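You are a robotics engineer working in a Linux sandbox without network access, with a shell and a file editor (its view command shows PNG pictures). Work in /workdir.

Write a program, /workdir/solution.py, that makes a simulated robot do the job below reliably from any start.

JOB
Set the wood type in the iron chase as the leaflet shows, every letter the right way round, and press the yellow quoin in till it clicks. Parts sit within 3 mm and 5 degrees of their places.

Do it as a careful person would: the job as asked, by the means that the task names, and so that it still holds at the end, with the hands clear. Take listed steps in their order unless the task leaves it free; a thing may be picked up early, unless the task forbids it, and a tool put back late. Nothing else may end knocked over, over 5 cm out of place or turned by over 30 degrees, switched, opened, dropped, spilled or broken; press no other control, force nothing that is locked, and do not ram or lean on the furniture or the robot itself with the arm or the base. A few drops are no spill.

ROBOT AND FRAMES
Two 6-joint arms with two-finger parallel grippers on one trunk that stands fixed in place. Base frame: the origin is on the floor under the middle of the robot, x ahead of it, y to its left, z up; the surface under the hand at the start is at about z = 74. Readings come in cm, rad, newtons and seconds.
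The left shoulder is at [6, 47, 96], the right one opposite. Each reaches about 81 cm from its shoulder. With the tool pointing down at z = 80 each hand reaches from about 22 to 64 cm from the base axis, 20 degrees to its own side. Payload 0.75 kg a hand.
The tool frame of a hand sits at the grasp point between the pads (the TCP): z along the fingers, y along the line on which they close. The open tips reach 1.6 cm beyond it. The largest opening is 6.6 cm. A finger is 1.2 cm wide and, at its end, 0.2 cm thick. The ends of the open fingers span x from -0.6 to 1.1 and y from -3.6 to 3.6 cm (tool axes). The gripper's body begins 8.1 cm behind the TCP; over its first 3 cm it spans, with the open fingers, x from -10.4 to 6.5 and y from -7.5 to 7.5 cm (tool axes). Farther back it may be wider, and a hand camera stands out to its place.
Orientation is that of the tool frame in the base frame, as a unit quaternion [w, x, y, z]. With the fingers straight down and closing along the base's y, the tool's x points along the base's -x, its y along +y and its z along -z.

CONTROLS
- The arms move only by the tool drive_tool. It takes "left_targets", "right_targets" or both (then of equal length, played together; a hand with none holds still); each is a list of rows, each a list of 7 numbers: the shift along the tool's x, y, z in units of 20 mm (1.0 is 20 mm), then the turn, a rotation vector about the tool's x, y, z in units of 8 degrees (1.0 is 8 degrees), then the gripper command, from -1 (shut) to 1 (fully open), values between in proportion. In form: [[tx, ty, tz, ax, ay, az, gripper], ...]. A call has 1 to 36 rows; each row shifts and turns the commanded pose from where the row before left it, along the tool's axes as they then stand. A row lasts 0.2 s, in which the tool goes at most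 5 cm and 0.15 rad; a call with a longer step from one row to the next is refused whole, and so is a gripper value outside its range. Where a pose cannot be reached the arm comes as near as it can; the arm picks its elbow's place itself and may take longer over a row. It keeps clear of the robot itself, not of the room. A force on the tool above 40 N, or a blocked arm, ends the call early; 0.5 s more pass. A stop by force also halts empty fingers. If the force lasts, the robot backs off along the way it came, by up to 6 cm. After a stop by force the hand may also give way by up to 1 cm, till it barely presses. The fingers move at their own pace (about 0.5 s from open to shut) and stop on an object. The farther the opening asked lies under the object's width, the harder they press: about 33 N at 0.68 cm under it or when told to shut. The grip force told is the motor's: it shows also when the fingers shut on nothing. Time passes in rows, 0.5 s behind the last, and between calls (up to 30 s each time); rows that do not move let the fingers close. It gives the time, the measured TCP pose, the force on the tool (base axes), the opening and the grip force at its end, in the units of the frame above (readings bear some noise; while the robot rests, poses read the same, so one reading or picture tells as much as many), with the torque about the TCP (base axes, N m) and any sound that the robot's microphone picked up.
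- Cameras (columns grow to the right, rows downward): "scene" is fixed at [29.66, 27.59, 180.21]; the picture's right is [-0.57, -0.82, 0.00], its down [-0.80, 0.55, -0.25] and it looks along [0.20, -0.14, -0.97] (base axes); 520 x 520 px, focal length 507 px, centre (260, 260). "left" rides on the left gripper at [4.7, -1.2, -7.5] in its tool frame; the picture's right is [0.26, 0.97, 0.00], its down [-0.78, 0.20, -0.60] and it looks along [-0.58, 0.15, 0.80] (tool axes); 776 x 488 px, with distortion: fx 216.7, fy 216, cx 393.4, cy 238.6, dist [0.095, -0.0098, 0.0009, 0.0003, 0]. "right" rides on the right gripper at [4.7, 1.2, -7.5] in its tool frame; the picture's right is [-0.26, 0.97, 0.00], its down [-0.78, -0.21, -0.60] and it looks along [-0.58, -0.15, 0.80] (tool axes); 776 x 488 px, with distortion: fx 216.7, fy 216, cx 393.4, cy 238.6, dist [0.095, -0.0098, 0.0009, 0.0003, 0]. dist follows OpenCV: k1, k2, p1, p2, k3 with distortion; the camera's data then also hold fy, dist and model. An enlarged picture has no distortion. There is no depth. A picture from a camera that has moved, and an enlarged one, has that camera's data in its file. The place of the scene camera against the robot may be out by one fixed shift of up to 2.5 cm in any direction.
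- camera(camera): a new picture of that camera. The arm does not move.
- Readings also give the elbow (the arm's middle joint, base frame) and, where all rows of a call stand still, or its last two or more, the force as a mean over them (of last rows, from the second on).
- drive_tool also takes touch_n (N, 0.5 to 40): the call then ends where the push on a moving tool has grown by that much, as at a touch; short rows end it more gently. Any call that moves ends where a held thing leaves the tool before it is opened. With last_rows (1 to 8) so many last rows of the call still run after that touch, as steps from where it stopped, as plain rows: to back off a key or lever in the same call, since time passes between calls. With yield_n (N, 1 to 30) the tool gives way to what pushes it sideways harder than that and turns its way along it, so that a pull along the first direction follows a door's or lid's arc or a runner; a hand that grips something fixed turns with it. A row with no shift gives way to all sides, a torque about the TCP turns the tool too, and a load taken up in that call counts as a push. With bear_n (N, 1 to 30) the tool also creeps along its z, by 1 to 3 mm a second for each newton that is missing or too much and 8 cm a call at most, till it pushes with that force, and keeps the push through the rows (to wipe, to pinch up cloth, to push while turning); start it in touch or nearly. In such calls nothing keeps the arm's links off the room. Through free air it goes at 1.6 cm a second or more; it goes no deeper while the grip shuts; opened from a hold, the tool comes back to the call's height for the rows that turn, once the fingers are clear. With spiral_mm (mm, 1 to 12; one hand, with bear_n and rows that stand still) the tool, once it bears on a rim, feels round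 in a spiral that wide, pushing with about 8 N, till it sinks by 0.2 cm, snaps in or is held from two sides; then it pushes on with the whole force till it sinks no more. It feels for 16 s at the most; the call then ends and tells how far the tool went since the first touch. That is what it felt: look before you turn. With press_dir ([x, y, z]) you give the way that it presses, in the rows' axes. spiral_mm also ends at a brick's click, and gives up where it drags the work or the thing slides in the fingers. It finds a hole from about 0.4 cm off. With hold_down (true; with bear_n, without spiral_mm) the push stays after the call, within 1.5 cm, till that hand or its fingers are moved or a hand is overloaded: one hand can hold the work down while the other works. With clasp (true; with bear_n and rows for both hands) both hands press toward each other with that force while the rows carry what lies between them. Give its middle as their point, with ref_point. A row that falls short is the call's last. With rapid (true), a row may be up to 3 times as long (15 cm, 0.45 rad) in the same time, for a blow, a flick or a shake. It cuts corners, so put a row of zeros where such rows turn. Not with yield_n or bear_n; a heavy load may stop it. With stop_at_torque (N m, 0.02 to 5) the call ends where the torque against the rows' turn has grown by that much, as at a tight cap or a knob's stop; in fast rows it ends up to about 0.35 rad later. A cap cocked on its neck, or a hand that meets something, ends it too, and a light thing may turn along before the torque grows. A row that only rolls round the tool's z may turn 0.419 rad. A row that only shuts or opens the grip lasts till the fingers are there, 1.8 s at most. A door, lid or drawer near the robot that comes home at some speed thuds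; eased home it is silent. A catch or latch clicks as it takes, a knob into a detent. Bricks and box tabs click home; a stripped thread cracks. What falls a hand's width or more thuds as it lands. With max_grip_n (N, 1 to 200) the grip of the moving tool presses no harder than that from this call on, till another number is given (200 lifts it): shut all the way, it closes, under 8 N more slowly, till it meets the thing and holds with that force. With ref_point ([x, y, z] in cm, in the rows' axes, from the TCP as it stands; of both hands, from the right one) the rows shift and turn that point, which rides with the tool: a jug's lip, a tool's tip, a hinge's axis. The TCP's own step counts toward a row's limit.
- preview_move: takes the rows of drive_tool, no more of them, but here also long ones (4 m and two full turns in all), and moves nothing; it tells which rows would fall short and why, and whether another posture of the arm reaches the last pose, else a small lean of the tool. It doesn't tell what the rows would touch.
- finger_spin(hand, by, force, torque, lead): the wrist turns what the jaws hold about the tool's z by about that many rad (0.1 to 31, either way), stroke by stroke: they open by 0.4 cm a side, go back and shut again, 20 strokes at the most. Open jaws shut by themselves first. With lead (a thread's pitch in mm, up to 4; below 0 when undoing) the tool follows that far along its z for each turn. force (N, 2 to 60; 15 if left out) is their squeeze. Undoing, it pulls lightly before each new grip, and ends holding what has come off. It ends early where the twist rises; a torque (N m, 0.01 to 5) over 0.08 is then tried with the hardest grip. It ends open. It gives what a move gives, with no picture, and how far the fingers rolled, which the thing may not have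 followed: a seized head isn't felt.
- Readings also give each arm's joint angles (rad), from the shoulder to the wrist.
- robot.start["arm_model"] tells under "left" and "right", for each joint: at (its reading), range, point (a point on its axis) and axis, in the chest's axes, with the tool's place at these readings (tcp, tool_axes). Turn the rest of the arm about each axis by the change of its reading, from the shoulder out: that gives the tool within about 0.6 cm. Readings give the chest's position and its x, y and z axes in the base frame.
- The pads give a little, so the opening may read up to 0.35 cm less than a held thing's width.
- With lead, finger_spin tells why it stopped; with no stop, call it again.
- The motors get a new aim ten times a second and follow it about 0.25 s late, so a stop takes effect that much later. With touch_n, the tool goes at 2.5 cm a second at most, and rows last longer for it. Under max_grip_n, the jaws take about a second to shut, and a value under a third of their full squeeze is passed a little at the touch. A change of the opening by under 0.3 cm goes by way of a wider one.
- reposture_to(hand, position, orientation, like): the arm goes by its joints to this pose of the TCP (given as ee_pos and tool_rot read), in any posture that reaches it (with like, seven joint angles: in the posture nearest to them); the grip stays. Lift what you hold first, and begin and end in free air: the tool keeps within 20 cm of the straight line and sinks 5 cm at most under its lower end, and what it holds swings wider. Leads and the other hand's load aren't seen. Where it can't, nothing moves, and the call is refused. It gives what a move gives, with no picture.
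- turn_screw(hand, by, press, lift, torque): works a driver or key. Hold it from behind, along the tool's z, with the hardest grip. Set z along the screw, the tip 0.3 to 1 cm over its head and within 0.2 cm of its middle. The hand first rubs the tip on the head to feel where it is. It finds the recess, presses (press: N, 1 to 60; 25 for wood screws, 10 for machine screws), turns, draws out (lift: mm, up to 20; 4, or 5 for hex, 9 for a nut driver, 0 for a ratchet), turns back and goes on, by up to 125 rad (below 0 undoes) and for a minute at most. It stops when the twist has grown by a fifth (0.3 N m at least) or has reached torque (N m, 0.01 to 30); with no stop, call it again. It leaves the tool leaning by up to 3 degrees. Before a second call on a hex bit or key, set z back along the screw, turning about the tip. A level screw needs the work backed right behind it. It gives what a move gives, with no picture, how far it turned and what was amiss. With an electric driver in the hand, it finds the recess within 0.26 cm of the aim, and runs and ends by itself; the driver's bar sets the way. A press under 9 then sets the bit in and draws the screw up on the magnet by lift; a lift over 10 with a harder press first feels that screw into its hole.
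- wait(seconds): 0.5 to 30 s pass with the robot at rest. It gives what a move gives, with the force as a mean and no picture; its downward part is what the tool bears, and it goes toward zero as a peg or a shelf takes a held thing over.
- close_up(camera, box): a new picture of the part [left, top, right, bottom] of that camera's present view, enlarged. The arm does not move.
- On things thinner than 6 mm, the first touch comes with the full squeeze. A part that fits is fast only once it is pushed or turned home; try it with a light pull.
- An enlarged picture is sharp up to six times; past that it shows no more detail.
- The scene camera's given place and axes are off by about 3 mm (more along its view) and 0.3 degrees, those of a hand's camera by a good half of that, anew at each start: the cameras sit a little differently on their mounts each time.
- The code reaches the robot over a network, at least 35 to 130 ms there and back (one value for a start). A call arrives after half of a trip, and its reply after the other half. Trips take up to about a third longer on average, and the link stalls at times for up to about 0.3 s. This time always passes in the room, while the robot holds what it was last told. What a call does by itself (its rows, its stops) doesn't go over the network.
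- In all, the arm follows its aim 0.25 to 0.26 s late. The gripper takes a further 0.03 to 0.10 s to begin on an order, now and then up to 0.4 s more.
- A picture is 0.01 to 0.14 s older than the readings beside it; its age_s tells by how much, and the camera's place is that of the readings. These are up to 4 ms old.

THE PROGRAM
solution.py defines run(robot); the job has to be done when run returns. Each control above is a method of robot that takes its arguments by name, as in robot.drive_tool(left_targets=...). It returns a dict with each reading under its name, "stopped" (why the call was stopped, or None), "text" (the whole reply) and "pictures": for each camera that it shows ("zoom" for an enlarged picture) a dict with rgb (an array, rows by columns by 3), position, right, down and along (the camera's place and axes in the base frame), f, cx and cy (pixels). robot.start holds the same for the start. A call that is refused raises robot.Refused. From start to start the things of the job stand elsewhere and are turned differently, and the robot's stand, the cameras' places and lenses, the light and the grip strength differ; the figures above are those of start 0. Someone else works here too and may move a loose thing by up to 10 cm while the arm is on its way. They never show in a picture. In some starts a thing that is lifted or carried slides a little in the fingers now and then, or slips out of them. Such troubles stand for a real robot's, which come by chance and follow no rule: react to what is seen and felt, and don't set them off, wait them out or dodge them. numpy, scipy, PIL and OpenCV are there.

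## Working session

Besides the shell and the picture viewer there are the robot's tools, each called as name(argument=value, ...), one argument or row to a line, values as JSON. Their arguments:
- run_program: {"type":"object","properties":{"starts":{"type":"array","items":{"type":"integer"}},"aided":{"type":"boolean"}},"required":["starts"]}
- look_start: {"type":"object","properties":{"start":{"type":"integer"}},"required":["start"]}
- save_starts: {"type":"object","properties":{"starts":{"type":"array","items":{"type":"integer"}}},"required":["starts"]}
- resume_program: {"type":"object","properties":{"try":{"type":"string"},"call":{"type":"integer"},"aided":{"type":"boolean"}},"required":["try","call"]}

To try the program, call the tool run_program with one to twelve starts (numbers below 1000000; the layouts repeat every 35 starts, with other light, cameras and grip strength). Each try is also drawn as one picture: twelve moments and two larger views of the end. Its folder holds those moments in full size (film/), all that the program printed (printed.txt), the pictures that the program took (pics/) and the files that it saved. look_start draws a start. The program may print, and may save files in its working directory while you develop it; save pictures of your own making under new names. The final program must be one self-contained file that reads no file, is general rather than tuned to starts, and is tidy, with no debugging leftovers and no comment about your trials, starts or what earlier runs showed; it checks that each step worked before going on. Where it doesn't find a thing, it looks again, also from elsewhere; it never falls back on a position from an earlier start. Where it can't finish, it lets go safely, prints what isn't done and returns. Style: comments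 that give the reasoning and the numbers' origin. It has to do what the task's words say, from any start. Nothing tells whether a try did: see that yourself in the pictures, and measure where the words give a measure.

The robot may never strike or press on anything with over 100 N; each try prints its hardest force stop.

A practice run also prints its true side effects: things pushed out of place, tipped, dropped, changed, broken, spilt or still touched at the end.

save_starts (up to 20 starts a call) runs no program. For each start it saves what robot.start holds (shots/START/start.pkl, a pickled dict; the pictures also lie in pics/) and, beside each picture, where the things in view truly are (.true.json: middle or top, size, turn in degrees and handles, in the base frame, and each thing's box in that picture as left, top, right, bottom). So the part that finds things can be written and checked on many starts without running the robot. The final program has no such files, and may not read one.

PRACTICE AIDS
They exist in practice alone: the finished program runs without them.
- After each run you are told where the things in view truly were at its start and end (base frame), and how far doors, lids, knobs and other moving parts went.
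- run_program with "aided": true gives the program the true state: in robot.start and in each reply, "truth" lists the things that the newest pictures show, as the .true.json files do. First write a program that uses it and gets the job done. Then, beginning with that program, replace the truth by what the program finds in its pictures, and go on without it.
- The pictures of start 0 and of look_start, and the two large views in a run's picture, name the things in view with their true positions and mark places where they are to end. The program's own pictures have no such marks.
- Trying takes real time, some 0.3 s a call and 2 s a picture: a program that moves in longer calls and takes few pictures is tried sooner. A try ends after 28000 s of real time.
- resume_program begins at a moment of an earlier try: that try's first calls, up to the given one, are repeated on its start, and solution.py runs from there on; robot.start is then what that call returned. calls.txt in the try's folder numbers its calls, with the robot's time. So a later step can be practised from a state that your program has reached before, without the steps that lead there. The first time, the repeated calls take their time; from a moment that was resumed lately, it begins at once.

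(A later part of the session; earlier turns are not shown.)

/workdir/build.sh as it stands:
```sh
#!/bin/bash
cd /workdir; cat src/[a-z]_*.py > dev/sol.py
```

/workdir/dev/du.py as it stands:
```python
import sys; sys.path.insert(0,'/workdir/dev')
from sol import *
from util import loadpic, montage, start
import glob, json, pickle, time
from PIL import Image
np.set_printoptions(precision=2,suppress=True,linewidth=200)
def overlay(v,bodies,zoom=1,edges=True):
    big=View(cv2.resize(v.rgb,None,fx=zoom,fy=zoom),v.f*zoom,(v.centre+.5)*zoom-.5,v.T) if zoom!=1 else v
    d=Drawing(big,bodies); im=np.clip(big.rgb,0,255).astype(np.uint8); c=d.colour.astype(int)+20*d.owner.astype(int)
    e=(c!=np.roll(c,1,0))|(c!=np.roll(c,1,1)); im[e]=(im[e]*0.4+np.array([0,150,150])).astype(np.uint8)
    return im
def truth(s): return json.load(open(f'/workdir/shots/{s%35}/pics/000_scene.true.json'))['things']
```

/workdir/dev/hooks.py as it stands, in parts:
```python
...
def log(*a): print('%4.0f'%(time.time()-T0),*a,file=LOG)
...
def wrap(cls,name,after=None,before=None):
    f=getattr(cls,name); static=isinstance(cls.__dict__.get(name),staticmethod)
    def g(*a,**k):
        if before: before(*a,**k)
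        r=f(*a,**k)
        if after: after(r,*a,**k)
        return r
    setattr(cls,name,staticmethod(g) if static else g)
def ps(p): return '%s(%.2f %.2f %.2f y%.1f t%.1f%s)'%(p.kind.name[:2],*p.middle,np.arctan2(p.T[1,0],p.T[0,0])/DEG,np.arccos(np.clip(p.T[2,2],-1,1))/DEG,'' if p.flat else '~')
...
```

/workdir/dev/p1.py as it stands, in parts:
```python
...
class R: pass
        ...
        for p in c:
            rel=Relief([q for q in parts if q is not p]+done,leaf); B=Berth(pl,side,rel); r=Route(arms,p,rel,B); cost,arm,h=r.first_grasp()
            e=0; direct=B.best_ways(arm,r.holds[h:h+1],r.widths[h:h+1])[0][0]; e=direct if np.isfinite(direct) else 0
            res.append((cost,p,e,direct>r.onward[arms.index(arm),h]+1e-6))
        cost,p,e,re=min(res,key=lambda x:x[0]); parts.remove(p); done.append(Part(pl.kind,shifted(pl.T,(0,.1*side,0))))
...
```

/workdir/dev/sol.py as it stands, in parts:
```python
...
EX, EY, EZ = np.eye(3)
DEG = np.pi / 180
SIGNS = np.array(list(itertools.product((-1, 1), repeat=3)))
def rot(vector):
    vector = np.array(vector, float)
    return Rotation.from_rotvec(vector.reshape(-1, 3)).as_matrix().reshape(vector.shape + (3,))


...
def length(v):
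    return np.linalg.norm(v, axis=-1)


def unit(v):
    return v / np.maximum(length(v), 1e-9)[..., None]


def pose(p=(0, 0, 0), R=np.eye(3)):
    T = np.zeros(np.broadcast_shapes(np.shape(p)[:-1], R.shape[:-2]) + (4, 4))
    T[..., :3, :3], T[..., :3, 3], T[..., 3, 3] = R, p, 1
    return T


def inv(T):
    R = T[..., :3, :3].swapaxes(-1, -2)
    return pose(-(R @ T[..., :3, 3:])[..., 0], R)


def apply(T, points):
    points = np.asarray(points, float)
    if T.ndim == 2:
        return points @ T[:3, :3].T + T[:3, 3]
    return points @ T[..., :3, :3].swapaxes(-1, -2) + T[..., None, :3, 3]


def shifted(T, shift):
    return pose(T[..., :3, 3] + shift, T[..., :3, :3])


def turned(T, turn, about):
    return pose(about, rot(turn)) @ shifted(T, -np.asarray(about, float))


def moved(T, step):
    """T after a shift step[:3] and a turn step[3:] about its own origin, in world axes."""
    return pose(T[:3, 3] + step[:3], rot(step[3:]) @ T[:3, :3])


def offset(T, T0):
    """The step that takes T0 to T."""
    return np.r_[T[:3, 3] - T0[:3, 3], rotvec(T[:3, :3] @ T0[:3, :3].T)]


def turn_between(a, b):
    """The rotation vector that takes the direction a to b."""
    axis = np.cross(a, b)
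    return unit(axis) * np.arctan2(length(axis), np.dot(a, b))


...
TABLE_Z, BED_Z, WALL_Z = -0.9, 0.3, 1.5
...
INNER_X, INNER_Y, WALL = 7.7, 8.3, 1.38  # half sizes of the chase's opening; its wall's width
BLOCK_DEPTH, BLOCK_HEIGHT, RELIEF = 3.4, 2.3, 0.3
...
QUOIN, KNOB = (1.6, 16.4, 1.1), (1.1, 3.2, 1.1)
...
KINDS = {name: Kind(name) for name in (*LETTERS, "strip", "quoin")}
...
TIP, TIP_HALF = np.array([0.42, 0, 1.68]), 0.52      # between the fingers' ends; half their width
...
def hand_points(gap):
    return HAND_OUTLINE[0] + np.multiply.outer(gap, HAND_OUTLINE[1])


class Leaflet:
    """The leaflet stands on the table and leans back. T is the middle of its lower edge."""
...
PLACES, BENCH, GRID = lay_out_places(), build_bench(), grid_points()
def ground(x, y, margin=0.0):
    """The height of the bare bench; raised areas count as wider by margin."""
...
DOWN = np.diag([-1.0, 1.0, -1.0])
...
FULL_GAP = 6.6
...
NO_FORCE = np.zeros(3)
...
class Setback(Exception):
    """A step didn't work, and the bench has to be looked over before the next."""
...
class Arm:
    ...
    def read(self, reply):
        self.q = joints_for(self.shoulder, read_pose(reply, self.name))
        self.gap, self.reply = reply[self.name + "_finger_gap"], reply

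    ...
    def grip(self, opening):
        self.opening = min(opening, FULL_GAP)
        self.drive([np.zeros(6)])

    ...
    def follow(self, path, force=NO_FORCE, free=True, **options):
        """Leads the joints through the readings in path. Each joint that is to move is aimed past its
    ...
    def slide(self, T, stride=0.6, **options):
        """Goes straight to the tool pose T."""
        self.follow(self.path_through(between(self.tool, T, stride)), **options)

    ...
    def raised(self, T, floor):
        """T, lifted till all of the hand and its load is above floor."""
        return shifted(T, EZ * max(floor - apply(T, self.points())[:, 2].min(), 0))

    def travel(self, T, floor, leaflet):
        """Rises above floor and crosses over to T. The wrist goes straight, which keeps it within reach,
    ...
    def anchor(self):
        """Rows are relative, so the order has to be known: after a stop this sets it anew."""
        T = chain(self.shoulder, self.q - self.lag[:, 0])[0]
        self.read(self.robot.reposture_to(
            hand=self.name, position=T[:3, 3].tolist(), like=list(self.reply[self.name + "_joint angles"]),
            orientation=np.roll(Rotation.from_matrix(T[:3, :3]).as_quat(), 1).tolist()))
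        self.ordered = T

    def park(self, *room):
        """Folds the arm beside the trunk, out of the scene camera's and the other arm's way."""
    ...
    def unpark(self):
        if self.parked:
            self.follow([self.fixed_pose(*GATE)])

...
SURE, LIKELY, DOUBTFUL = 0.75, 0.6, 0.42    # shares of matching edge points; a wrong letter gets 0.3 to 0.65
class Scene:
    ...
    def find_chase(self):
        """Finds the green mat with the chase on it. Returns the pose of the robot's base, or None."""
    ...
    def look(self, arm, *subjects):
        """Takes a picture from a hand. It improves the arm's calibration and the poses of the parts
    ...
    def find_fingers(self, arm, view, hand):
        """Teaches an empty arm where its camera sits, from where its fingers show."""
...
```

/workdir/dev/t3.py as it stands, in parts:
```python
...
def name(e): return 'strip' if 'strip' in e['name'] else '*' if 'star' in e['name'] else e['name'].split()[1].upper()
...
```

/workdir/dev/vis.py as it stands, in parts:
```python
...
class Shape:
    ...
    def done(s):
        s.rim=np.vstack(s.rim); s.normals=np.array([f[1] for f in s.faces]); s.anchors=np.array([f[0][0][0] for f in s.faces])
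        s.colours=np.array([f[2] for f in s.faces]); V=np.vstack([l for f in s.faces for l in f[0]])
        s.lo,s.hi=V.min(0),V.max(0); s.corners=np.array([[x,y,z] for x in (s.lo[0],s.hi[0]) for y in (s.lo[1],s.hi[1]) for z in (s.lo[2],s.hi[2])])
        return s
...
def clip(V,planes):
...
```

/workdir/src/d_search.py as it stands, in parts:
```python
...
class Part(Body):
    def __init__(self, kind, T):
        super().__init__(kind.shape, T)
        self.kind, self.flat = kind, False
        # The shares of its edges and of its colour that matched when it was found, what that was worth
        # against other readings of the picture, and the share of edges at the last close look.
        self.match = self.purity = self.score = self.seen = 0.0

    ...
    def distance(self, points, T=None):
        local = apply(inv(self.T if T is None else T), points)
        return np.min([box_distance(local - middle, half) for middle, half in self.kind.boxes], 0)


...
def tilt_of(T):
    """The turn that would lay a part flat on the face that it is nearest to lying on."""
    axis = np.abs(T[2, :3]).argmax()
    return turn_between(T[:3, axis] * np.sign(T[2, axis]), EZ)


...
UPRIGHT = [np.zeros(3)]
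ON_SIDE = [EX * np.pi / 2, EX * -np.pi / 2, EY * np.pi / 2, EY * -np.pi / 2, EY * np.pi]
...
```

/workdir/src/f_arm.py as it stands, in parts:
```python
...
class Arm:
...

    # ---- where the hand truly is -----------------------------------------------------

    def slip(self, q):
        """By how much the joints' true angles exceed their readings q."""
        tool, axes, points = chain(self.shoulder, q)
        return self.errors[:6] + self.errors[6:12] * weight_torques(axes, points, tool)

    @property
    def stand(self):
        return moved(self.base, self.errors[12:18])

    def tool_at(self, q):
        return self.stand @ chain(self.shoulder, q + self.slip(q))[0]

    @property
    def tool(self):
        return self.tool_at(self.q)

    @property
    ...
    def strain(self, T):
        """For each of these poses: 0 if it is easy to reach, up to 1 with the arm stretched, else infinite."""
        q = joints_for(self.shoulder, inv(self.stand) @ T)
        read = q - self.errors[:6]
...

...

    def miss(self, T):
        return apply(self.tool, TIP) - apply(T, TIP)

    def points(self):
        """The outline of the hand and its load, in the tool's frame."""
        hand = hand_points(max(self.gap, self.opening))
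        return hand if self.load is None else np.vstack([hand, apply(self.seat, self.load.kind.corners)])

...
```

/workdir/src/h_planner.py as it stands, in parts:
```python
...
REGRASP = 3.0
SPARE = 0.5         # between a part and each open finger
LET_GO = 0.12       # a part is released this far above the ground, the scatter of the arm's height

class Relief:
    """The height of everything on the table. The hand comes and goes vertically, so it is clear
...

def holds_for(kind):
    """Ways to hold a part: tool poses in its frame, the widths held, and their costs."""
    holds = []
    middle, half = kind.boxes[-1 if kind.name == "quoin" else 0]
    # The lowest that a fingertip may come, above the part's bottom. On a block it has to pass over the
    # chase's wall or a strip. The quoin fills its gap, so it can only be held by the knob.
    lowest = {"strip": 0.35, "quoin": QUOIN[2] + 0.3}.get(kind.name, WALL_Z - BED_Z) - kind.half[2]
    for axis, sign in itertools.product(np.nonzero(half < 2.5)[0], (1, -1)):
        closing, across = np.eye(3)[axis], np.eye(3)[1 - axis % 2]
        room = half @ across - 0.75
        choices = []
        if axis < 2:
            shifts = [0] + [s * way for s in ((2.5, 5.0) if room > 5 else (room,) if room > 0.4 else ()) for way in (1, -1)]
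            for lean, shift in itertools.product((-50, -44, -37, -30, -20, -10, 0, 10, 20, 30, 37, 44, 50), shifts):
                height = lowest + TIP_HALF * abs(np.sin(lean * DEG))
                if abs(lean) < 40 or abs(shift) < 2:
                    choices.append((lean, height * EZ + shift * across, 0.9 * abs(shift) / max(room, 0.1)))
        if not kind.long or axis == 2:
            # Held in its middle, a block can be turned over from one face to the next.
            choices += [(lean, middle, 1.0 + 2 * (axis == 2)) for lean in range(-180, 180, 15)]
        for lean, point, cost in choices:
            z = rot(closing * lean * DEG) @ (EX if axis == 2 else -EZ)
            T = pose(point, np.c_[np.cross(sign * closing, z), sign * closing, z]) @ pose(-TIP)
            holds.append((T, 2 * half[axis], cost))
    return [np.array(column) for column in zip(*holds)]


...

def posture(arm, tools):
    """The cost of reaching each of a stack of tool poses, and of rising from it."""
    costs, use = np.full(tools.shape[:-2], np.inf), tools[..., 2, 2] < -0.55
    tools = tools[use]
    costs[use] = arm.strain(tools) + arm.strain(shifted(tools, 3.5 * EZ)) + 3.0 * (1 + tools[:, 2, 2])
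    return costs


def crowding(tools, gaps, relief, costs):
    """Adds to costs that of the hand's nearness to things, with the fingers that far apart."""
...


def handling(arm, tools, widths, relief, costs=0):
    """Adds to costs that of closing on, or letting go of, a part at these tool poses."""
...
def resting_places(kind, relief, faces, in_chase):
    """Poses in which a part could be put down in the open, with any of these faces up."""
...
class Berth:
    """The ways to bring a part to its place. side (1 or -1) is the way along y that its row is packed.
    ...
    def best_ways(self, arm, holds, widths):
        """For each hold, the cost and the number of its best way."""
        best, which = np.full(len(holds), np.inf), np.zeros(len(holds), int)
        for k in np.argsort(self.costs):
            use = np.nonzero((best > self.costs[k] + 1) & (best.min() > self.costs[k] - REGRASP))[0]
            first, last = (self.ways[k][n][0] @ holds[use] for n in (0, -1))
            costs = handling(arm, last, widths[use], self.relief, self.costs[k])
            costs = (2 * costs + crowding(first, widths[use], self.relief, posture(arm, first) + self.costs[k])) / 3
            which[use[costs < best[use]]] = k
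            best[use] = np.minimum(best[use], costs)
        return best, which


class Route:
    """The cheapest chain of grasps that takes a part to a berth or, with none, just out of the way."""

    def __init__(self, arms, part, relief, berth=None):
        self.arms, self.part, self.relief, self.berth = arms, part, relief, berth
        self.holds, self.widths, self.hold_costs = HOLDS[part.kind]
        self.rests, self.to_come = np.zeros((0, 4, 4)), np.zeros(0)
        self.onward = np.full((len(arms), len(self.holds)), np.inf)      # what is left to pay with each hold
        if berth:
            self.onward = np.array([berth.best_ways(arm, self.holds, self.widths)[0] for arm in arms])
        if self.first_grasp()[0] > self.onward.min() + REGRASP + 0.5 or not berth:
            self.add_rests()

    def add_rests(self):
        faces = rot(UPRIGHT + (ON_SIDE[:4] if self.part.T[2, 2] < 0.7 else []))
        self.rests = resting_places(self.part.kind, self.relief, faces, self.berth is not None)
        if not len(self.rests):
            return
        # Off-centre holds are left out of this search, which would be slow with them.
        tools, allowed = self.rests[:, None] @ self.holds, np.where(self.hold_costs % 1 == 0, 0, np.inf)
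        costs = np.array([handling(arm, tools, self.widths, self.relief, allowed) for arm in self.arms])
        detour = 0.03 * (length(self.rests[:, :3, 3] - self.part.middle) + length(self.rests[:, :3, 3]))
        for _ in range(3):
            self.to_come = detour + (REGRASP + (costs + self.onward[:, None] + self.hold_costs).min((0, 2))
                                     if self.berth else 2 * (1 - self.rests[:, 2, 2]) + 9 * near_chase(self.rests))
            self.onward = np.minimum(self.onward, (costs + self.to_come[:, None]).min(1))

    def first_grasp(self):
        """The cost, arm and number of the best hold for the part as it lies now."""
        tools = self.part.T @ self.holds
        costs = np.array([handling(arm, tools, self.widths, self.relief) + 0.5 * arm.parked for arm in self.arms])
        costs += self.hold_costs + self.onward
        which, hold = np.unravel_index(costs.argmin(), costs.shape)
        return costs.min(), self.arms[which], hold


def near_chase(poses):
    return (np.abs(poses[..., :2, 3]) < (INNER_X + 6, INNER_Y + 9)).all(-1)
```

```bash
cd /workdir; python3 - <<'E'
f='src/h_planner.py'
s=open(f).read()
a=s.index('def holds_for'); b=s.index('def posture')
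s=s[:a]+'''class Holds:
    """Ways to hold a part: the tool's poses in its frame, the widths held, and their costs."""

    def __init__(self, holds):
        self.T, self.widths, self.costs = (np.array(column) for column in zip(*holds))


def hold(closing, lean, point, straight=-EZ):
    """The tool's pose with the fingertips about a point, leaning by so many degrees from straight."""
    z = rot(closing * lean * DEG) @ straight
    return pose(point, np.c_[np.cross(closing, z), closing, z]) @ pose(-TIP)


def list_holds(kind):
    """Holds in the middle of a part, those that are off its middle, and awkward ones as a last resort."""
    central, aside, awkward = [], [], []
    middle, half = kind.boxes[-1 if kind.name == "quoin" else 0]
    # The lowest that a fingertip may come, above the part's bottom. On a block it has to pass over the
    # chase's wall or a strip. The quoin fills its gap, so it can only be held by the knob.
    lowest = {"strip": 0.35, "quoin": QUOIN[2] + 0.3}.get(kind.name, WALL_Z - BED_Z) - kind.half[2]
    leans = [(lean, (lowest + TIP_HALF * abs(np.sin(lean * DEG))) * EZ)
             for lean in (-50, -44, -37, -30, -20, -10, 0, 10, 20, 30, 37, 44, 50)]
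    for axis, sign in itertools.product(np.nonzero(half < 2.5)[0], (1, -1)):
        closing, across, width = sign * np.eye(3)[axis], np.eye(3)[1 - axis % 2], 2 * half[axis]
        room = half @ across - 0.75
        for lean, point in leans if axis < 2 else ():
            central.append((hold(closing, lean, point), width, 0))
            for shift in (-5, -2.5, 0, 2.5, 5) if room > 5 and abs(lean) < 40 else (-room, 0, room) if room < 5 else ():
                if shift:
                    aside.append((hold(closing, lean, point + shift * across), width, 0.9 * abs(shift) / max(room, 0.5)))
                # Beside an obstacle: one finger nearly touching the part, and less deep.
                awkward += [(hold(closing, lean, point + shift * across + side * closing + up * EZ), width - 0.2, 1 + 5 * up)
                            for side in (-0.25, 0.25) for up in (0, 0.35)]
        if not kind.long or axis == 2:
            # Held at half its height, a block can be turned over from one face to the next.
            central += [(hold(closing, lean, middle, EX if axis == 2 else -EZ), width, 1 + 2 * (axis == 2))
                        for lean in range(-180, 180, 15)]
    for angle in range(0, 360, 10) if not kind.long else ():
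        # Far out, the hand has to lean straight toward its shoulder and takes a block as it comes:
        # the block either squares up or stays pinched by its corners.
        closing = rot(EZ * angle * DEG) @ EX
        awkward += [(hold(closing, lean, point - 0.5 * EZ), 2 * np.abs(closing) @ half, 2) for lean, point in leans]
    return Holds(central), Holds(central + aside), Holds(awkward)


HOLDS = {kind: list_holds(kind) for kind in KINDS.values()}


'''+s[b:]
a=s.index('class Route')
s=s[:a]+'''class Route:
    """The cheapest chain of grasps that takes a part to a place or, with none, just out of the way."""

    def __init__(self, arms, part, relief, berth=None):
        self.arms, self.part, self.relief, self.berth = arms, part, relief, berth
        self.central, self.holds, self.awkward = HOLDS[part.kind]
        self.rests = self.to_come = None
        self.onward = np.full((len(arms), len(self.holds.T)), np.inf)      # what is left to pay with each hold
        if berth:
            self.onward = np.array([berth.best_ways(arm, self.holds.T, self.holds.widths)[0] for arm in arms])
        if not berth or self.cheapest(self.holds, self.onward)[0] > self.onward.min() + REGRASP + 0.5:
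            self.add_rests()

    def add_rests(self):
        faces = rot(UPRIGHT + (ON_SIDE[:4] if self.part.T[2, 2] < 0.7 else []))
        self.rests = resting_places(self.part.kind, self.relief, faces, self.berth is not None)
        self.to_come = np.zeros(0)
        if not len(self.rests):
            return
        tools, onward = self.rests[:, None] @ self.central.T, self.onward[:, :len(self.central.T)]
        costs = np.array([handling(arm, tools, self.central.widths, self.relief) for arm in self.arms])
        detour = 0.03 * (length(self.rests[:, :3, 3] - self.part.middle) + length(self.rests[:, :3, 3]))
        for _ in range(3):
            if self.berth:
                self.to_come = detour + REGRASP + (costs + onward[:, None] + self.central.costs).min((0, 2))
            else:
                by_chase = (np.abs(self.rests[:, :2, 3]) < (INNER_X + 6, INNER_Y + 9)).all(1)
                self.to_come = detour + 4 * (1 - self.rests[:, 2, 2]) + 4 * by_chase
            np.minimum(onward, (costs + self.to_come[:, None]).min(1), out=onward)

    def cheapest(self, holds, onward):
        costs = np.array([handling(arm, self.part.T @ holds.T, holds.widths, self.relief) + 0.5 * arm.parked
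                          for arm in self.arms]) + holds.costs + onward
        which, k = np.unravel_index(costs.argmin(), costs.shape)
        return costs.min(), self.arms[which], holds.T[k], holds.widths[k]

    def grasp(self):
        """The cost, arm, hold and width of the best grasp on the part as it lies now."""
        best = self.cheapest(self.holds, self.onward)
        if best[0] > 4 * REGRASP:
            best = min(best, self.cheapest(self.awkward, self.onward.min() + 3 * REGRASP), key=lambda grasp: grasp[0])
        return best

    def way_down(self, arm, firm):
        """The best way to put down what an arm holds, as it is seen to hold it, or None.
        Only a firm hold will do for the berth."""
        tool, width, best = inv(arm.seat)[None], np.array([arm.gap + PAD_GIVE]), (np.inf, None)
        if self.berth and firm:
            cost, which = self.berth.best_ways(arm, tool, width)
            best = (cost[0], self.berth.ways[which[0]]) if np.isfinite(cost[0]) else best
        if self.rests is None and best[0] > 2 * REGRASP:
            self.add_rests()
        if self.rests is not None and len(self.rests):
            costs = handling(arm, self.rests @ tool, width, self.relief) + self.to_come
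            if costs.min() < best[0]:
                best = (costs.min(), [(self.rests[costs.argmin()], NO_FORCE)])
        return best[1]
'''
s=s.replace('''LET_GO = 0.12 ''','''PAD_GIVE = 0.15     # a held part is about this much wider than the gap reads
LET_GO = 0.12 ''')
s=s.replace('''        best, which = np.full(len(holds), np.inf), np.zeros(len(holds), int)
        for k in np.argsort(self.costs):
            use = np.nonzero((best > self.costs[k] + 1) & (best.min() > self.costs[k] - REGRASP))[0]
''','''        best, which = np.full(len(holds), np.inf), np.zeros(len(holds), int)
        for k in np.argsort(self.costs):
            use = np.nonzero((best > self.costs[k] + 1) & (best.min() > self.costs[k] - REGRASP))[0]
            if not len(use):
                break
''')
open(f,'w').write(s)
E
cat > src/i_job.py <<'E'

# ======================================================================================
# The job. Each round looks for the first place of the leaflet that isn't filled as it
# should be and does one thing about it, so whatever goes wrong is made good in turn.
# ======================================================================================

class Stuck(Exception):
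    """The job can't be finished."""


class Job:
    def __init__(self, robot):
        self.scene, self.arms = Scene(robot), [Arm(robot, "left"), Arm(robot, "right")]
        self.side, self.order, self.locked = 1, [], False

    # ---- getting about ---------------------------------------------------------------

    def room(self):
        """The height at which a hand passes over everything, and the leaflet."""
        held = [arm.load for arm in self.arms]
        tops = [apply(part.T, part.kind.corners)[:, 2].max() for part in self.scene.parts if part not in held]
        return max(tops + [BED_Z + BLOCK_HEIGHT]) + 1.3, self.scene.leaflet

    def relief(self, *left_out):
        return Relief([part for part in self.scene.parts if part not in left_out], self.scene.leaflet)

    def hover(self, arm, T):
        """Brings an arm above the tool pose T, with the other one out of the way."""
        for other in self.arms:
            if other is not arm:
                other.park(*self.room())
        arm.unpark()
        arm.travel(arm.raised(T, self.room()[0]), *self.room())

    def rise(self, arm):
        arm.slide(arm.raised(arm.tool, self.room()[0]), stride=0.8)

    def lower(self, arm, T, point):
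        """Comes down on the tool pose T, stopping on the way to make up for the joints' sticking.
        Returns how far a point of the tool ends from where it should."""
        def miss(goal):
            return apply(arm.tool, point) - apply(goal, point)

        above = shifted(T, EZ * max(miss(T)[2], 0))
        if length(miss(above)) > 0.25:
            arm.slide(above)
        arm.slide(T, stride=0.5)
        for _ in range(2):
            if length(miss(T)) > 0.2 and miss(T)[2] < 0.6:
                arm.slide(T)
        return miss(T)

    # ---- getting ready ---------------------------------------------------------------

    def prepare(self):
        for arm in self.arms:
            arm.anchor()
            arm.park()
        base = self.scene.find_chase()
        base = self.scene.find_chase() if base is None else base
        if base is None:
            raise Stuck("the chase wasn't found")
        # Rows are packed away from the nearer shoulder: the hand then leans over the empty part of a row,
        # and the last block, which is the hardest, is the easiest to reach.
        self.side = 1 if base[1, 3] > 0 else -1
        self.order = sorted(PLACES, key=lambda place: (place.step, -self.side * place.T[1, 3]))
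        self.scene.survey()
        for arm in self.arms[::-self.side][::-1]:
            arm.base = base
            self.calibrate(arm)
            base = arm.stand

    def calibrate(self, arm):
        """Looks at the chase and the mat from changing postures, each lower than the last as trust grows."""
        relief, good = self.relief(), 0
        for k in range(14):
            toward = unit((apply(arm.stand, arm.shoulder) * (1, 1, 0)))
            spot = (0, 8, 3, 20, -3, 12)[k % 6] * toward + EZ * max(11 - 3 * good, 6)
            lean, heading = (20, 35, 30, 10, 40, 15)[k % 6] * DEG, (90, -90, 180, 0, -90, 90)[k % 6] * arm.side * DEG
            tools = np.array([pose(spot + nearer * toward, rot(np.cross(EZ, toward) * lean) @ rot(EZ * (heading + turn)) @ DOWN)
                              for nearer in range(0, 30, 2) for turn in (0, 0.6, -0.6)])
            usable = crowding(shifted(tools, -2.5 * EZ), FULL_GAP, relief, posture(arm, tools)) < 1.5
            if usable.any():
                self.hover(arm, tools[usable.argmax()])
                view, hand, recognised = self.scene.look(arm)
                if recognised:
                    self.scene.find_fingers(arm, view, hand)
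                    good += 1
            if good == 6:
                return
        if good < 3:
            raise Stuck(f"the {arm.name} hand's camera doesn't recognise the chase")

    # ---- taking and putting ----------------------------------------------------------

    def take(self, route):
        """Picks up the route's part. Returns the arm, and whether it holds the part squarely."""
        part, arm = route.part, None
        for _ in range(4):
            cost, best, hold, width = route.grasp()
            if not np.isfinite(cost):
                raise Setback(f"no grasp is left on {part.kind.name}")
            T = part.T @ hold
            if best is arm and length(arm.miss(T)[:2]) < 1.5 and length(offset(T, arm.tool)[3:]) < 0.25:
                break
            arm = best
            arm.opening = min(width + 2, FULL_GAP)
            self.hover(arm, T)
            self.scene.look(arm, part)
            if part not in self.scene.parts:
                raise Setback(f"{part.kind.name} isn't where it was")
            route.relief = self.relief(part)
        else:
            raise Setback(f"{part.kind.name} doesn't keep its place")
        gaps = np.minimum(width + 2 * np.array([1.0, 0.75, SPARE]), FULL_GAP)
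        gap = gaps[np.argmin(crowding(np.array([T] * 3), gaps, route.relief, np.array([0, 0.5, 1.0])))]
        if gap < arm.opening:
            arm.grip(gap)
        miss = self.lower(arm, T, TIP)
        if miss[2] > 0.35 or length(miss) > 0.6:
            raise Setback(f"the fingers didn't get down beside {part.kind.name}")
        arm.grip(0)
        if arm.gap < 0.6:
            raise Setback(f"the fingers closed on nothing at {part.kind.name}")
        arm.load, arm.seat = part, self.seat_of(arm, part)
        part.flat = False
        self.rise(arm)
        self.scene.look(arm)
        return arm

    @staticmethod
    def seat_of(arm, part):
        """Where the closing fingers have brought a part: between them, and square to them if the gap says so."""
        seat, (middle, half) = inv(arm.tool) @ part.T, part.kind.boxes[-1 if part.kind.name == "quoin" else 0]
        seat = shifted(seat, -apply(seat, middle)[1] * EY)
        axis = np.abs(seat[1, :3]).argmax()
        if arm.gap < 2 * half[axis] + 0.15:
            seat = turned(seat, turn_between(seat[:3, axis] * np.sign(seat[1, axis]), EY), TIP)
        return seat

    def put(self, route, arm, place):
        """Puts the arm's load at its place or, failing that, somewhere from which it can get there."""
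        part, way, tries = arm.load, None, 0
        for _ in range(9):
            route.relief = self.relief(part)
            route.berth = place and Berth(place, self.side, route.relief)
            square = np.abs(arm.seat[1, :3]).max() > np.cos(6 * DEG)
            seen, way = way is not None, route.way_down(arm, square and part.seen > DOUBTFUL and tries < 3)
            if way is None:
                raise Setback(f"there is nowhere to put {part.kind.name}")
            T = way[0][0] @ inv(arm.seat)
            if not seen or length(arm.miss(T)[:2]) > 1.5 or length(offset(T, arm.tool)[3:]) > 0.25:
                self.hover(arm, T)
            elif self.go_in(arm, way):
                return self.let_go(arm)
            else:
                tries += 1
                self.rise(arm)
            self.scene.look(arm)
        raise Setback(f"{part.kind.name} can't be put down")

    def go_in(self, arm, way):
        """Takes the load along a way. Returns False if it has landed on something."""
        middle = arm.seat[:3, 3]
        for k, (T, force) in enumerate(way):
            goal = T @ inv(arm.seat)
            if k == 0:
                self.lower(arm, goal, middle)
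            else:
                arm.slide(goal, stride=0.25, force=force, free=False)
            miss = apply(arm.tool, middle) - T[:3, 3]
            if abs(miss[2]) > 0.25:
                arm.slide(goal, stride=0.25, force=force - EZ * (miss[2] > 0), free=False)
                miss = apply(arm.tool, middle) - T[:3, 3]
            if miss[2] > 0.45:
                return False
        return True

    def let_go(self, arm):
        part = arm.load
        if arm.force.any():
            # Relaxed first, or the soft wrist would spring forward as the fingers open.
            arm.follow([arm.q], force=0.2 * arm.force, free=False)
        part.T = arm.tool @ arm.seat
        part.T = turned(part.T, tilt_of(part.T), part.middle)
        part.T = shifted(part.T, EZ * (ground(*part.middle[:2]) - apply(part.T, part.kind.corners)[:, 2].min()))
        arm.load = None
        arm.grip(arm.gap + PAD_GIVE + 2 * SPARE)
        self.rise(arm)
        self.scene.look(arm, part)

    def carry(self, route, place=None):
        self.put(route, self.take(route), place)

    # ---- pushing ---------------------------------------------------------------------

    def push(self, part, target, way, at, force):
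        """Pushes a part along way to its target pose with the closed fingertips, which meet it at
        the distance at from its middle. Returns False if there is no room for them."""
        across, outline = np.cross(EZ, way), hand_points(0)
        corners = apply(target, SIGNS * part.kind.half)
        face, top = (corners @ way).min(), corners[:, 2].max()
        run = face - (apply(part.T, SIGNS * part.kind.half) @ way).min() + 0.45
        turns = np.array([rot(rot(EZ * heading * DEG) @ EY * lean * DEG) @ rot(EZ * roll * DEG) @ DOWN
                          for heading in range(0, 360, 30) for lean in (12, 24, 36, 46) for roll in range(0, 360, 30)])
        best, with_part, without = (np.inf,), self.relief(), self.relief(part)
        for height in BED_Z + np.array([0.35, 0.8, 1.35]):
            points = apply(pose(R=turns), outline)
            rise = height - points[:, :10, 2].min(1)
            # The foremost point that is lower than the part's top is the one that meets it.
            lead = points[np.arange(len(turns)), np.where(points[..., 2] + rise[:, None] < top, points @ way, -np.inf).argmax(1)]
            ends = pose(np.outer(face - lead @ way, way) + np.outer(target[:3, 3] @ across + at - lead @ across, across)
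                        + np.outer(rise, EZ), turns)
            starts, extra = shifted(ends, -run * way), np.where(height > top - 0.5, np.inf, lead[:, 2] + rise)
            for arm in self.arms:
                costs = crowding(starts, 0, with_part, crowding(ends, 0, without, posture(arm, shifted(ends, 0.3 * way)) + extra))
                k = costs.argmin()
                best = min(best, (costs[k] + arm.parked, arm, starts[k], ends[k]), key=lambda option: option[0])
        if not np.isfinite(best[0]):
            return False
        _, arm, start, end = best
        arm.opening = 0
        self.hover(arm, start)
        if self.lower(arm, start, TIP)[2] < 0.4:
            arm.slide(end, stride=0.3, free=False)
            arm.slide(end, force=force * way, free=False)
            arm.slide(shifted(end, -0.35 * way), free=False)
            part.T = shifted(turned(part.T, offset(target, part.T)[3:], part.middle), way * ((target[:3, 3] - part.middle) @ way))
        arm.opening = 2.0
        self.rise(arm)
        self.scene.look(arm, part)
        return True

    # ---- the leaflet's steps ---------------------------------------------------------

    @staticmethod
    def misplacement(part, place):
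        """The step from a place to a part, of those turns of it that look alike."""
        return min((offset(part.T @ pose(R=like), place.T) for like in part.kind.likes), key=lambda step: length(step[3:]))

    def is_docked(self, part, place):
        """Whether a part lies on the bed, the right way round, at its place or short of it."""
        if part.kind is not place.kind:
            return False
        step = self.misplacement(part, place)
        return (-3.2 < step[0] < 0.5 and abs(step[1]) < 0.8 and step[2] < 0.45
                and length(step[3:5]) < 8 * DEG and abs(step[5]) < 15 * DEG)

    def advance(self):
        """Does the next thing that is to be done. Returns False if there is none."""
        if self.scene.stale:
            self.survey()
        loose = list(self.scene.parts)
        for place in self.order:
            part = next((part for part in loose if self.is_docked(part, place)), None)
            if part is None:
                self.fill(place, loose)
                return True
            loose.remove(part)
            step = self.misplacement(part, place)
            lag = -step[0] + abs(step[5]) * part.kind.half[1]
            if lag > 0.25 + 0.03 * place.step and part.pushes < 3 and part.kind.name != "quoin":
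                part.pushes += 1
                target = shifted(moved(part.T, -step), step[1] * EY)
                if self.push(part, target, EX, np.clip(-12 * step[5], -0.5, 0.5) * -part.kind.half[1], 3.0):
                    return True
        if not self.locked:
            self.lock(part)
            return True
        return False

    def fill(self, place, loose):
        inside = [part for part in loose if (np.abs(apply(part.T, part.kind.corners)[:, :2]) < (INNER_X + 0.5, INNER_Y + 0.5)).all(1).any()]
        candidates = [part for part in loose if part.kind is place.kind]
        if not candidates:
            self.survey(thorough=True)
            return
        part = min(candidates, key=lambda part: (part not in inside, length(part.middle)))
        for other in inside:
            if other is not part:
                return self.fetch(other, None, loose)
        self.fetch(part, place, loose)

    def fetch(self, part, place, loose):
        """Takes a part to a place, or out of the way; first a neighbour, if that is what hinders it."""
        def route_without(*others):
            relief = self.relief(part, *others)
            return Route(self.arms, part, relief, place and Berth(place, self.side, relief))

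        part.pushes, route = 0, route_without()
        if np.isfinite(route.grasp()[0]):
            return self.carry(route, place)
        others = sorted((other for other in loose if other is not part), key=lambda other: other.distance(part.middle))
        for n in range(1, 4):
            if np.isfinite(route_without(*others[:n]).grasp()[0]):
                return self.fetch(others[n - 1], None, others)
        raise Stuck(f"no grasp was found for {part.kind.name}")

    def lock(self, quoin):
        self.locked = True

    def survey(self, thorough=False):
        for arm in self.arms:
            arm.park(*self.room())
        self.scene.survey()

    def recover(self):
        """After a setback: lifts the hand clear, and takes stock."""
        for arm in self.arms:
            if not arm.parked:
                if arm.load is not None and arm.gap > 0.6:
                    self.put_down_anywhere(arm)
                arm.load = None
                self.rise(arm)
                arm.anchor()
        self.scene.stale = True

    def put_down_anywhere(self, arm):
        self.let_go(arm)


def run(robot):
    job = Job(robot)
    try:
        job.prepare()
        for _ in range(150):
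            try:
                if not job.advance():
                    break
            except Setback:
                job.recover()
    except Stuck as reason:
        print("Not done:", reason)
    job.survey()
E
python3 - <<'E'
def sub(f,a,b):
    s=open(f).read(); assert s.count(a)==1,(f,a,s.count(a)); open(f,'w').write(s.replace(a,b))
sub('/workdir/src/d_search.py','self.kind, self.flat = kind, False','self.kind, self.flat, self.pushes = kind, False, 0')
sub('/workdir/dev/p1.py','cost,arm,h=r.first_grasp()','cost,arm,h,w=r.grasp()')
sub('/workdir/dev/p1.py','r.holds[h:h+1],r.widths[h:h+1]','h[None],np.array([w])')
sub('/workdir/dev/p1.py','direct>r.onward[arms.index(arm),h]+1e-6','direct>6')
E
cat >> dev/hooks.py <<'E'
def lean(T): return np.arccos(-T[2,2])/DEG
def tr(name,fmt=lambda *a,**k:''):
    f=getattr(Job,name)
    def g(J,*a,**k):
        log('>',name,fmt(J,*a,**k),'#%d'%CALLS[0])
        try: return f(J,*a,**k)
        except (Setback,Stuck) as e:
            if not hasattr(e,'told'): e.told=1; log('!!',type(e).__name__,e,'#%d'%CALLS[0]); EVENTS.append(str(e)[:60])
            raise
    setattr(Job,name,g)
CALLS=[0]; EVENTS=[]
class Counting:
    def __init__(s,r): s.r=r; s.start=r.start
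    def __getattr__(s,n):
        f=getattr(s.r,n)
        def g(**k):
            r=f(**k); CALLS[0]+=1
            for l in r['text'].split('\n'):
                if any(w in l.lower() for w in ('sound','click','thud','heard')): log('SOUND',l); EVENTS.append(l[:40])
            return r
        return g
tr('take',lambda J,r:ps(r.part)); tr('put',lambda J,r,a,p:p and p.kind.name); tr('recover'); tr('push',lambda J,p,t,w,at,f:(ps(p),at)); tr('lock'); tr('fetch',lambda J,p,pl,l:(p.kind.name,bool(pl)))
wrap(Job,'lower',lambda r,J,a,T,p:log('  lower',a.name[0],'lean %.0f elbow %.2f'%(lean(T),a.q[2]),r))
wrap(Arm,'grip',lambda r,a,o:log('  grip %.2f gap %.2f'%(o,a.gap)))
def after_slide(r,a,T,stride=0,force=NO_FORCE,free=True,**k):
    if not free:
        p=a.seat[:3,3] if a.load is not None else TIP
        log('  slide',force,apply(a.tool,p),'miss',apply(a.tool,p)-apply(T,p),offset(a.tool,T)[3:]/DEG)
wrap(Arm,'slide',after_slide)
def after_load(r,S,v,a,o):
    d=offset(a.seat,a._seat); log('  seat',d[:3],d[3:]/DEG,'y %.2f'%a.seat[1,3])
wrap(Scene,'follow_load',after_load,lambda S,v,a,o:setattr(a,'_seat',a.seat))
wrap(Route,'grasp',lambda r,R:log('  grasp cost %.1f'%r[0],r[1].name[0],'w',r[3],'tip',apply(r[2],TIP),'lean %.0f'%lean(R.part.T@r[2])))
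wrap(Route,'way_down',lambda r,R,a,f:log('  way',f,r and len(r),r and r[0][0][:3,3],r and r[-1][0][:3,3]))
def save(J,f='job.pkl'):
    st={'arms':[{k:v for k,v in vars(a).items() if k not in ('robot','reply')} for a in J.arms],'parts':[(p.kind.name,p.T,p.flat,p.match) for p in J.scene.parts],'eye':J.scene.eye,'leaflet':J.scene.leaflet.T,'side':J.side,'calls':CALLS[0]}
    for a in st['arms']: a['load']=None
    pickle.dump(st,open(f,'wb'))
def restore(J,f):
    st=pickle.load(open(f,'rb'))
    for a,d in zip(J.arms,st['arms']): vars(a).update(d)
    for k,T,fl,m in st['parts']: p=Part(KINDS[k],T); p.flat=fl; p.match=m; J.scene.parts.append(p)
    J.scene.eye=st['eye']; J.scene.leaflet=Leaflet(st['leaflet']); J.side=st['side']; CALLS[0]=st['calls']
    J.order=sorted(PLACES, key=lambda place: (place.step, -J.side * place.T[1, 3]))
def snap(J):
    os.makedirs('st',exist_ok=True); save(J,'st/%d.pkl'%CALLS[0])
wrap(Job,'advance',before=snap)
E
cat > dev/x2.py <<'E'
from hooks import *
def run(robot):
    J=Job(Counting(robot)); J.prepare()
    for k in range(6): J.advance()
    J.survey(); print(EVENTS)
E
./build.sh; export OMP_NUM_THREADS=1; (python3 dev/p1.py 0 1 2 4 8 10 > /tmp/o1 2>&1 & python3 dev/p1.py 15 17 23 28 31 >/tmp/o2 2>&1; wait); cat /tmp/o1 /tmp/o2 | grep -v grasp
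```

```text
0 [53. 10.] E+16/0(16,-22,y178) R+5/0 Y+5/0 A+5/0 N+6/0 R:5/5 10s
1 [48.  6.] E+5/0 R+5/0 R+5/0 R:12/6(13,-7,y10) 9s
2 [48.  5.] R+5/0 A+11/0(13,-11,y171) 7s
4 [48.  6.] Y+5/0 R+11/0(15,-2,y-108) 7s
8 [48.  5.] R+5/0 I:11/6(16,2,y178) 7s
10 [48.  5.] M+5/0 R+5/0 st:14/1(13,14,y-177) R+5/0 8s
15 [48.  5.] E:5/4 R+5/0 Y+5/0 R+12/0(14,-9,y90) 9s
17 [48.  5.] E+16/0(14,-5,y109) R+5/0 *+5/0 R+6/0 9s
23 [48. -5.] E+5/0 *:5/5 G+5/0 R+12/0(16,1,y103) 7s
28 [48. 15.] M+5/0 A+5/0 N+12/0(15,-23,y-99) 7s
31 [48. 16.] R+5/0 A+5/0 R+12/0(12,-18,y-9) I+12/0(15,-12,y-97) 9s
```

run_program(
  starts=[14],
)

```text
start 14: the program crashed; ended at 165 s after 61 calls; force stops 0; side effects: none; picture: runs/013_start14/film.png
truly, at the start (base frame, cm): letter m block middle [42.7, -23.7, 76.1], turned -93.0 degrees; letter e block middle [28.2, -29.3, 76.1], turned 152.0 degrees; letter r block middle [39.9, 23.7, 76.1], turned -111.0 degrees; letter r block middle [32.9, -15.4, 76.1], turned -138.0 degrees; letter y block middle [51.2, 28.6, 76.1], turned -109.0 degrees; spacing strip middle [28.6, 26.8, 75.5], turned -98.0 degrees; star ornament middle [56.4, -20.6, 75.6], turned -59.0 degrees; letter a block middle [52.5, -27.9, 76.1], turned -26.0 degrees; letter n block middle [55.7, -13.2, 75.7], turned 34.0 degrees; letter d block middle [56.7, -6.7, 75.2], turned -144.0 degrees; star ornament middle [56.2, 17.2, 75.6], turned -166.0 degrees; spacing strip middle [26.7, -17.6, 75.5], turned -83.0 degrees; letter b block middle [30.4, 14.3, 76.1], turned 15.0 degrees; letter r block middle [34.9, -33.7, 75.6], turned 148.0 degrees; letter i block middle [57.1, -0.3, 75.2], turned -67.0 degrees; letter g block middle [49.8, 38.5, 75.2],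 turned 2.0 degrees
truly, at the end (base frame, cm): letter m block middle [42.7, -23.7, 76.1], turned -93.0 degrees; letter r block middle [39.9, 23.7, 76.1], turned -111.0 degrees; letter r block middle [32.9, -15.4, 76.1], turned -138.0 degrees; letter y block middle [51.2, 28.6, 76.1], turned -109.0 degrees; spacing strip middle [28.6, 26.8, 75.5], turned -98.0 degrees; star ornament middle [56.4, -20.6, 75.6], turned -59.0 degrees; letter a block middle [52.5, -27.9, 76.1], turned -26.0 degrees; letter n block middle [55.7, -13.2, 75.7], turned 34.0 degrees; letter d block middle [56.7, -6.7, 75.2], turned -144.0 degrees; star ornament middle [56.2, 17.2, 75.6], turned -166.0 degrees; spacing strip middle [26.7, -17.6, 75.5], turned -83.0 degrees; letter b block middle [30.4, 14.3, 76.1], turned 15.0 degrees; letter r block middle [34.9, -33.7, 75.6], turned 148.0 degrees; letter i block middle [57.1, -0.3, 75.2], turned -67.0 degrees; letter g block middle [49.8, 38.5, 75.2], turned 2.0 degrees; letter h block middle [40.4, -13.6, 76.1], turned -156.0 degrees
Traceback (most recent call last):
  File "solution.py", line 4, in run
    def run(robot): x2.run(robot)
                    ~~~~~~^^^^^^^
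  File "/workdir/dev/x2.py", line 4, in run
    for k in range(6): J.advance()
                       ~~~~~~~~~^^
  File "/workdir/dev/hooks.py", line 11, in g
    r=f(*a,**k)
  File "/workdir/dev/sol.py", line 1892, in advance
    self.fill(place, loose)
    ~~~~~~~~~^^^^^^^^^^^^^^
  File "/workdir/dev/sol.py", line 1917, in fill
    self.fetch(part, place, loose)
    ~~~~~~~~~~^^^^^^^^^^^^^^^^^^^^
  File "/workdir/dev/hooks.py", line 40, in g
    try: return f(J,*a,**k)
                ~^^^^^^^^^^
  File "/workdir/dev/sol.py", line 1927, in fetch
    return self.carry(route, place)
           ~~~~~~~~~~^^^^^^^^^^^^^^
  File "/workdir/dev/sol.py", line 1828, in carry
    self.put(route, self.take(route), place)
                    ~~~~~~~~~^^^^^^^
  File "/workdir/dev/hooks.py", line 40, in g
    try: return f(J,*a,**k)
                ~^^^^^^^^^^
  File "/workdir/dev/sol.py", line 1749, in take
    raise Setback(f"{part.kind.name} doesn't keep its place")
sol.Setback: M doesn't keep its place
```

```bash
cd /workdir; cut -c1-220 runs/013_start14/log.txt; wc -l dev/sol.py; ls src
```

```text
   9 chase (array([43.96,  2.03, 74.9 ]), array([0.  , 0.  , 0.27])) (np.float64(0.9396442185514613), 1574)
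  27 survey 19 missing [] st(-14.43 26.34 0.58 y172.5 t0.0):94/93 st(-16.36 -18.13 0.57 y7.2 t0.0):95/93 qu(-16.54 0.01 0.55 y-0.1 t0.0):84/96 Y(8.22 28.18 1.00 y-18.1 t0.0):89/91 M(-0.31 -24.23 1.00 y-2.4 t0.0):93/97 G(
  36 look 1 r NO 0.59/877 corr [0. 0. 0.] [0. 0. 0.] sd 1.86 3.21
  42 look 2 r ok 0.89/677 corr [0.51 1.89 0.23] [ 2.85  1.07 -3.16] sd 0.06 0.16
  42 fingers [ 0.12 -0.04 -0.1 ]
  45 look 3 r ok 0.96/871 corr [-0.14 -0.03 -0.08] [-0.5  -0.   -0.29] sd 0.03 0.10
  46 fingers [ 0.1  -0.08 -0.09]
  52 look 4 r ok 0.92/492 corr [ 0.08 -0.17 -0.14] [-0.24 -0.21 -0.03] sd 0.04 0.11
  52 fingers [ 0.1  -0.09 -0.1 ]
  56 look 5 r ok 0.93/391 corr [0.12 0.11 0.13] [-0.04 -0.07 -0.05] sd 0.03 0.08
  56 fingers [ 0.08 -0.08 -0.11]
  62 look 6 r ok 0.99/397 corr [-0.03 -0.04 -0.01] [ 0.04 -0.    0.02] sd 0.02 0.08
  62 fingers [ 0.07 -0.09 -0.11]
  65 look 7 r ok 0.99/564 corr [-0.01 -0.08 -0.06] [-0.06 -0.01 -0.07] sd 0.03 0.07
  65 fingers [ 0.06 -0.09 -0.11]
  80 look 8 l ok 0.92/904 corr [ 0.71 -0.16  0.26] [ 0.58  0.51 -1.68] sd 0.06 0.15
  80 fingers [ 0.35 -0.1  -0.1 ]
  94 look 9 l ok 0.92/873 corr [-0.14 -0.23 -0.01] [-0.23 -0.14 -0.04] sd 0.04 0.10
  94 fingers [ 0.31 -0.11 -0.13]
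 102 look 10 l ok 0.88/474 corr [ 0.23  0.25 -0.  ] [ 0.18 -0.05  0.1 ] sd 0.04 0.10
 102 fingers [ 0.3  -0.09 -0.14]
 107 look 11 l ok 0.90/372 corr [ 0.23 -0.05  0.13] [ 0.03 -0.38  0.25] sd 0.03 0.10
 107 fingers [ 0.25 -0.08 -0.14]
 113 look 12 l ok 0.91/457 corr [-0.01  0.04 -0.01] [-0.01  0.01  0.01] sd 0.02 0.07
 114 fingers [ 0.25 -0.08 -0.14]
 116 look 13 l ok 0.92/576 corr [-0.01  0.05 -0.03] [-0.05 -0.03 -0.02] sd 0.02 0.06
 117 fingers [ 0.25 -0.08 -0.14]
 117 > fetch ('M', True) #50
 117   grasp cost 1.1 r w 3.4 tip [0.   0.   0.29] lean 10
 117 > take M(-0.29 -24.24 1.00 y-2.5 t0.0) #50
 117   grasp cost 1.1 r w 3.4 tip [0.   0.   0.29] lean 10
 130 look 14 r ok 0.98/234 corr [ 0.01 -0.03 -0.  ] [-0.06 -0.05 -0.  ] sd 0.03 0.09 M(-0.29 -24.20 1.00 y-2.5 t0.0) 0.89
 130   grasp cost 0.6 r w 4.4 tip [0.   0.   0.29] lean 10
 135 look 15 r ok 0.97/217 corr [ 0.01 -0.01 -0.01] [0.02 0.02 0.  ] sd 0.02 0.07 M(-0.31 -24.22 1.00 y-2.7 t0.0) 0.89
 135   grasp cost 0.6 r w 3.4 tip [0.   0.   0.29] lean 10
 139 look 16 r ok 0.99/236 corr [-0.01 -0.   -0.  ] [ 0.01 -0.02 -0.  ] sd 0.02 0.08 M(-0.29 -24.21 1.00 y-2.6 t0.0) 0.90
 139   grasp cost 0.6 r w 4.4 tip [0.   0.   0.29] lean 10
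 144 look 17 r ok 0.97/218 corr [ 0.01 -0.01 -0.  ] [0.01 0.01 0.01] sd 0.02 0.07 M(-0.31 -24.22 1.00 y-2.6 t0.0) 0.89
 144 !! Setback M doesn't keep its place #61
1969 dev/sol.py
a_geometry.py
b_things.py
c_vision.py
d_search.py
e_kinematics.py
f_arm.py
g_scene.py
h_planner.py
i_job.py
```

```bash
cd /workdir; wc -l src/*; python3 - <<'E'
def sub(f,a,b):
    s=open(f).read(); assert s.count(a)==1,(f,a,s.count(a)); open(f,'w').write(s.replace(a,b))
sub('src/h_planner.py','''    costs[use] = arm.strain(tools) + arm.strain(shifted(tools, 3.5 * EZ)) + 3.0 * (1 + tools[:, 2, 2])
''','''    # Staying where it is counts in a pose's favour, so that a closer look doesn't overturn a plan for nothing.
    costs[use] = (arm.strain(tools) + arm.strain(shifted(tools, 3.5 * EZ)) + 3.0 * (1 + tools[:, 2, 2])
                  - 0.8 * arm.is_over(tools))
''')
sub('src/f_arm.py','''    def points(self):''','''    def is_over(self, T):
        """Whether the tool is turned about like these poses, and about above them."""
        tool = self.tool
        return ((length(T[..., :2, 3] - tool[:2, 3]) < 1.5)
                & ((T[..., :3, :3] * tool[:3, :3]).sum((-1, -2)) > 1 + 2 * np.cos(15 * DEG)))

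    def points(self):''')
sub('src/i_job.py','if best is arm and length(arm.miss(T)[:2]) < 1.5 and length(offset(T, arm.tool)[3:]) < 0.25:','if best is arm and arm.is_over(T):')
sub('src/i_job.py','if not seen or length(arm.miss(T)[:2]) > 1.5 or length(offset(T, arm.tool)[3:]) > 0.25:','if not seen or not arm.is_over(T):')
sub('src/f_arm.py','''    def miss(self, T):
        return apply(self.tool, TIP) - apply(T, TIP)

''','')
sub('src/f_arm.py','''    @property
    def tool(self):
        return self.tool_at(self.q)
''','''    @functools.cached_property
    def tool(self):
        return self.tool_at(self.q)
''') if 0 else None
E
cat > dev/x2.py <<'E'
from hooks import *
def run(robot):
    J=Job(Counting(robot))
    cfg=json.load(open('/workdir/dev/cfg.json'))
    if cfg.get('from'): restore(J,'/workdir/runs/'+cfg['from'])
    else: J.prepare()
    try:
        for k in range(cfg.get('n',150)):
            try:
                if not J.advance(): break
            except Setback: J.recover()
    except Stuck as e: print('Not done',e)
    J.survey(); print(EVENTS)
E
echo '{"from":"013_start14/st/50.pkl","n":6}' > dev/cfg.json; ./build.sh; sed -n 48,52p runs/013_start14/calls.txt
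```

```text
   79 src/a_geometry.py
  257 src/b_things.py
  289 src/c_vision.py
  242 src/d_search.py
   50 src/e_kinematics.py
  232 src/f_arm.py
  216 src/g_scene.py
  270 src/h_planner.py
  334 src/i_job.py
 1969 total
48 127.8 s close_up
49 130.4 s drive_tool
50 130.5 s close_up
51 137.8 s drive_tool
52 140.6 s drive_tool
```

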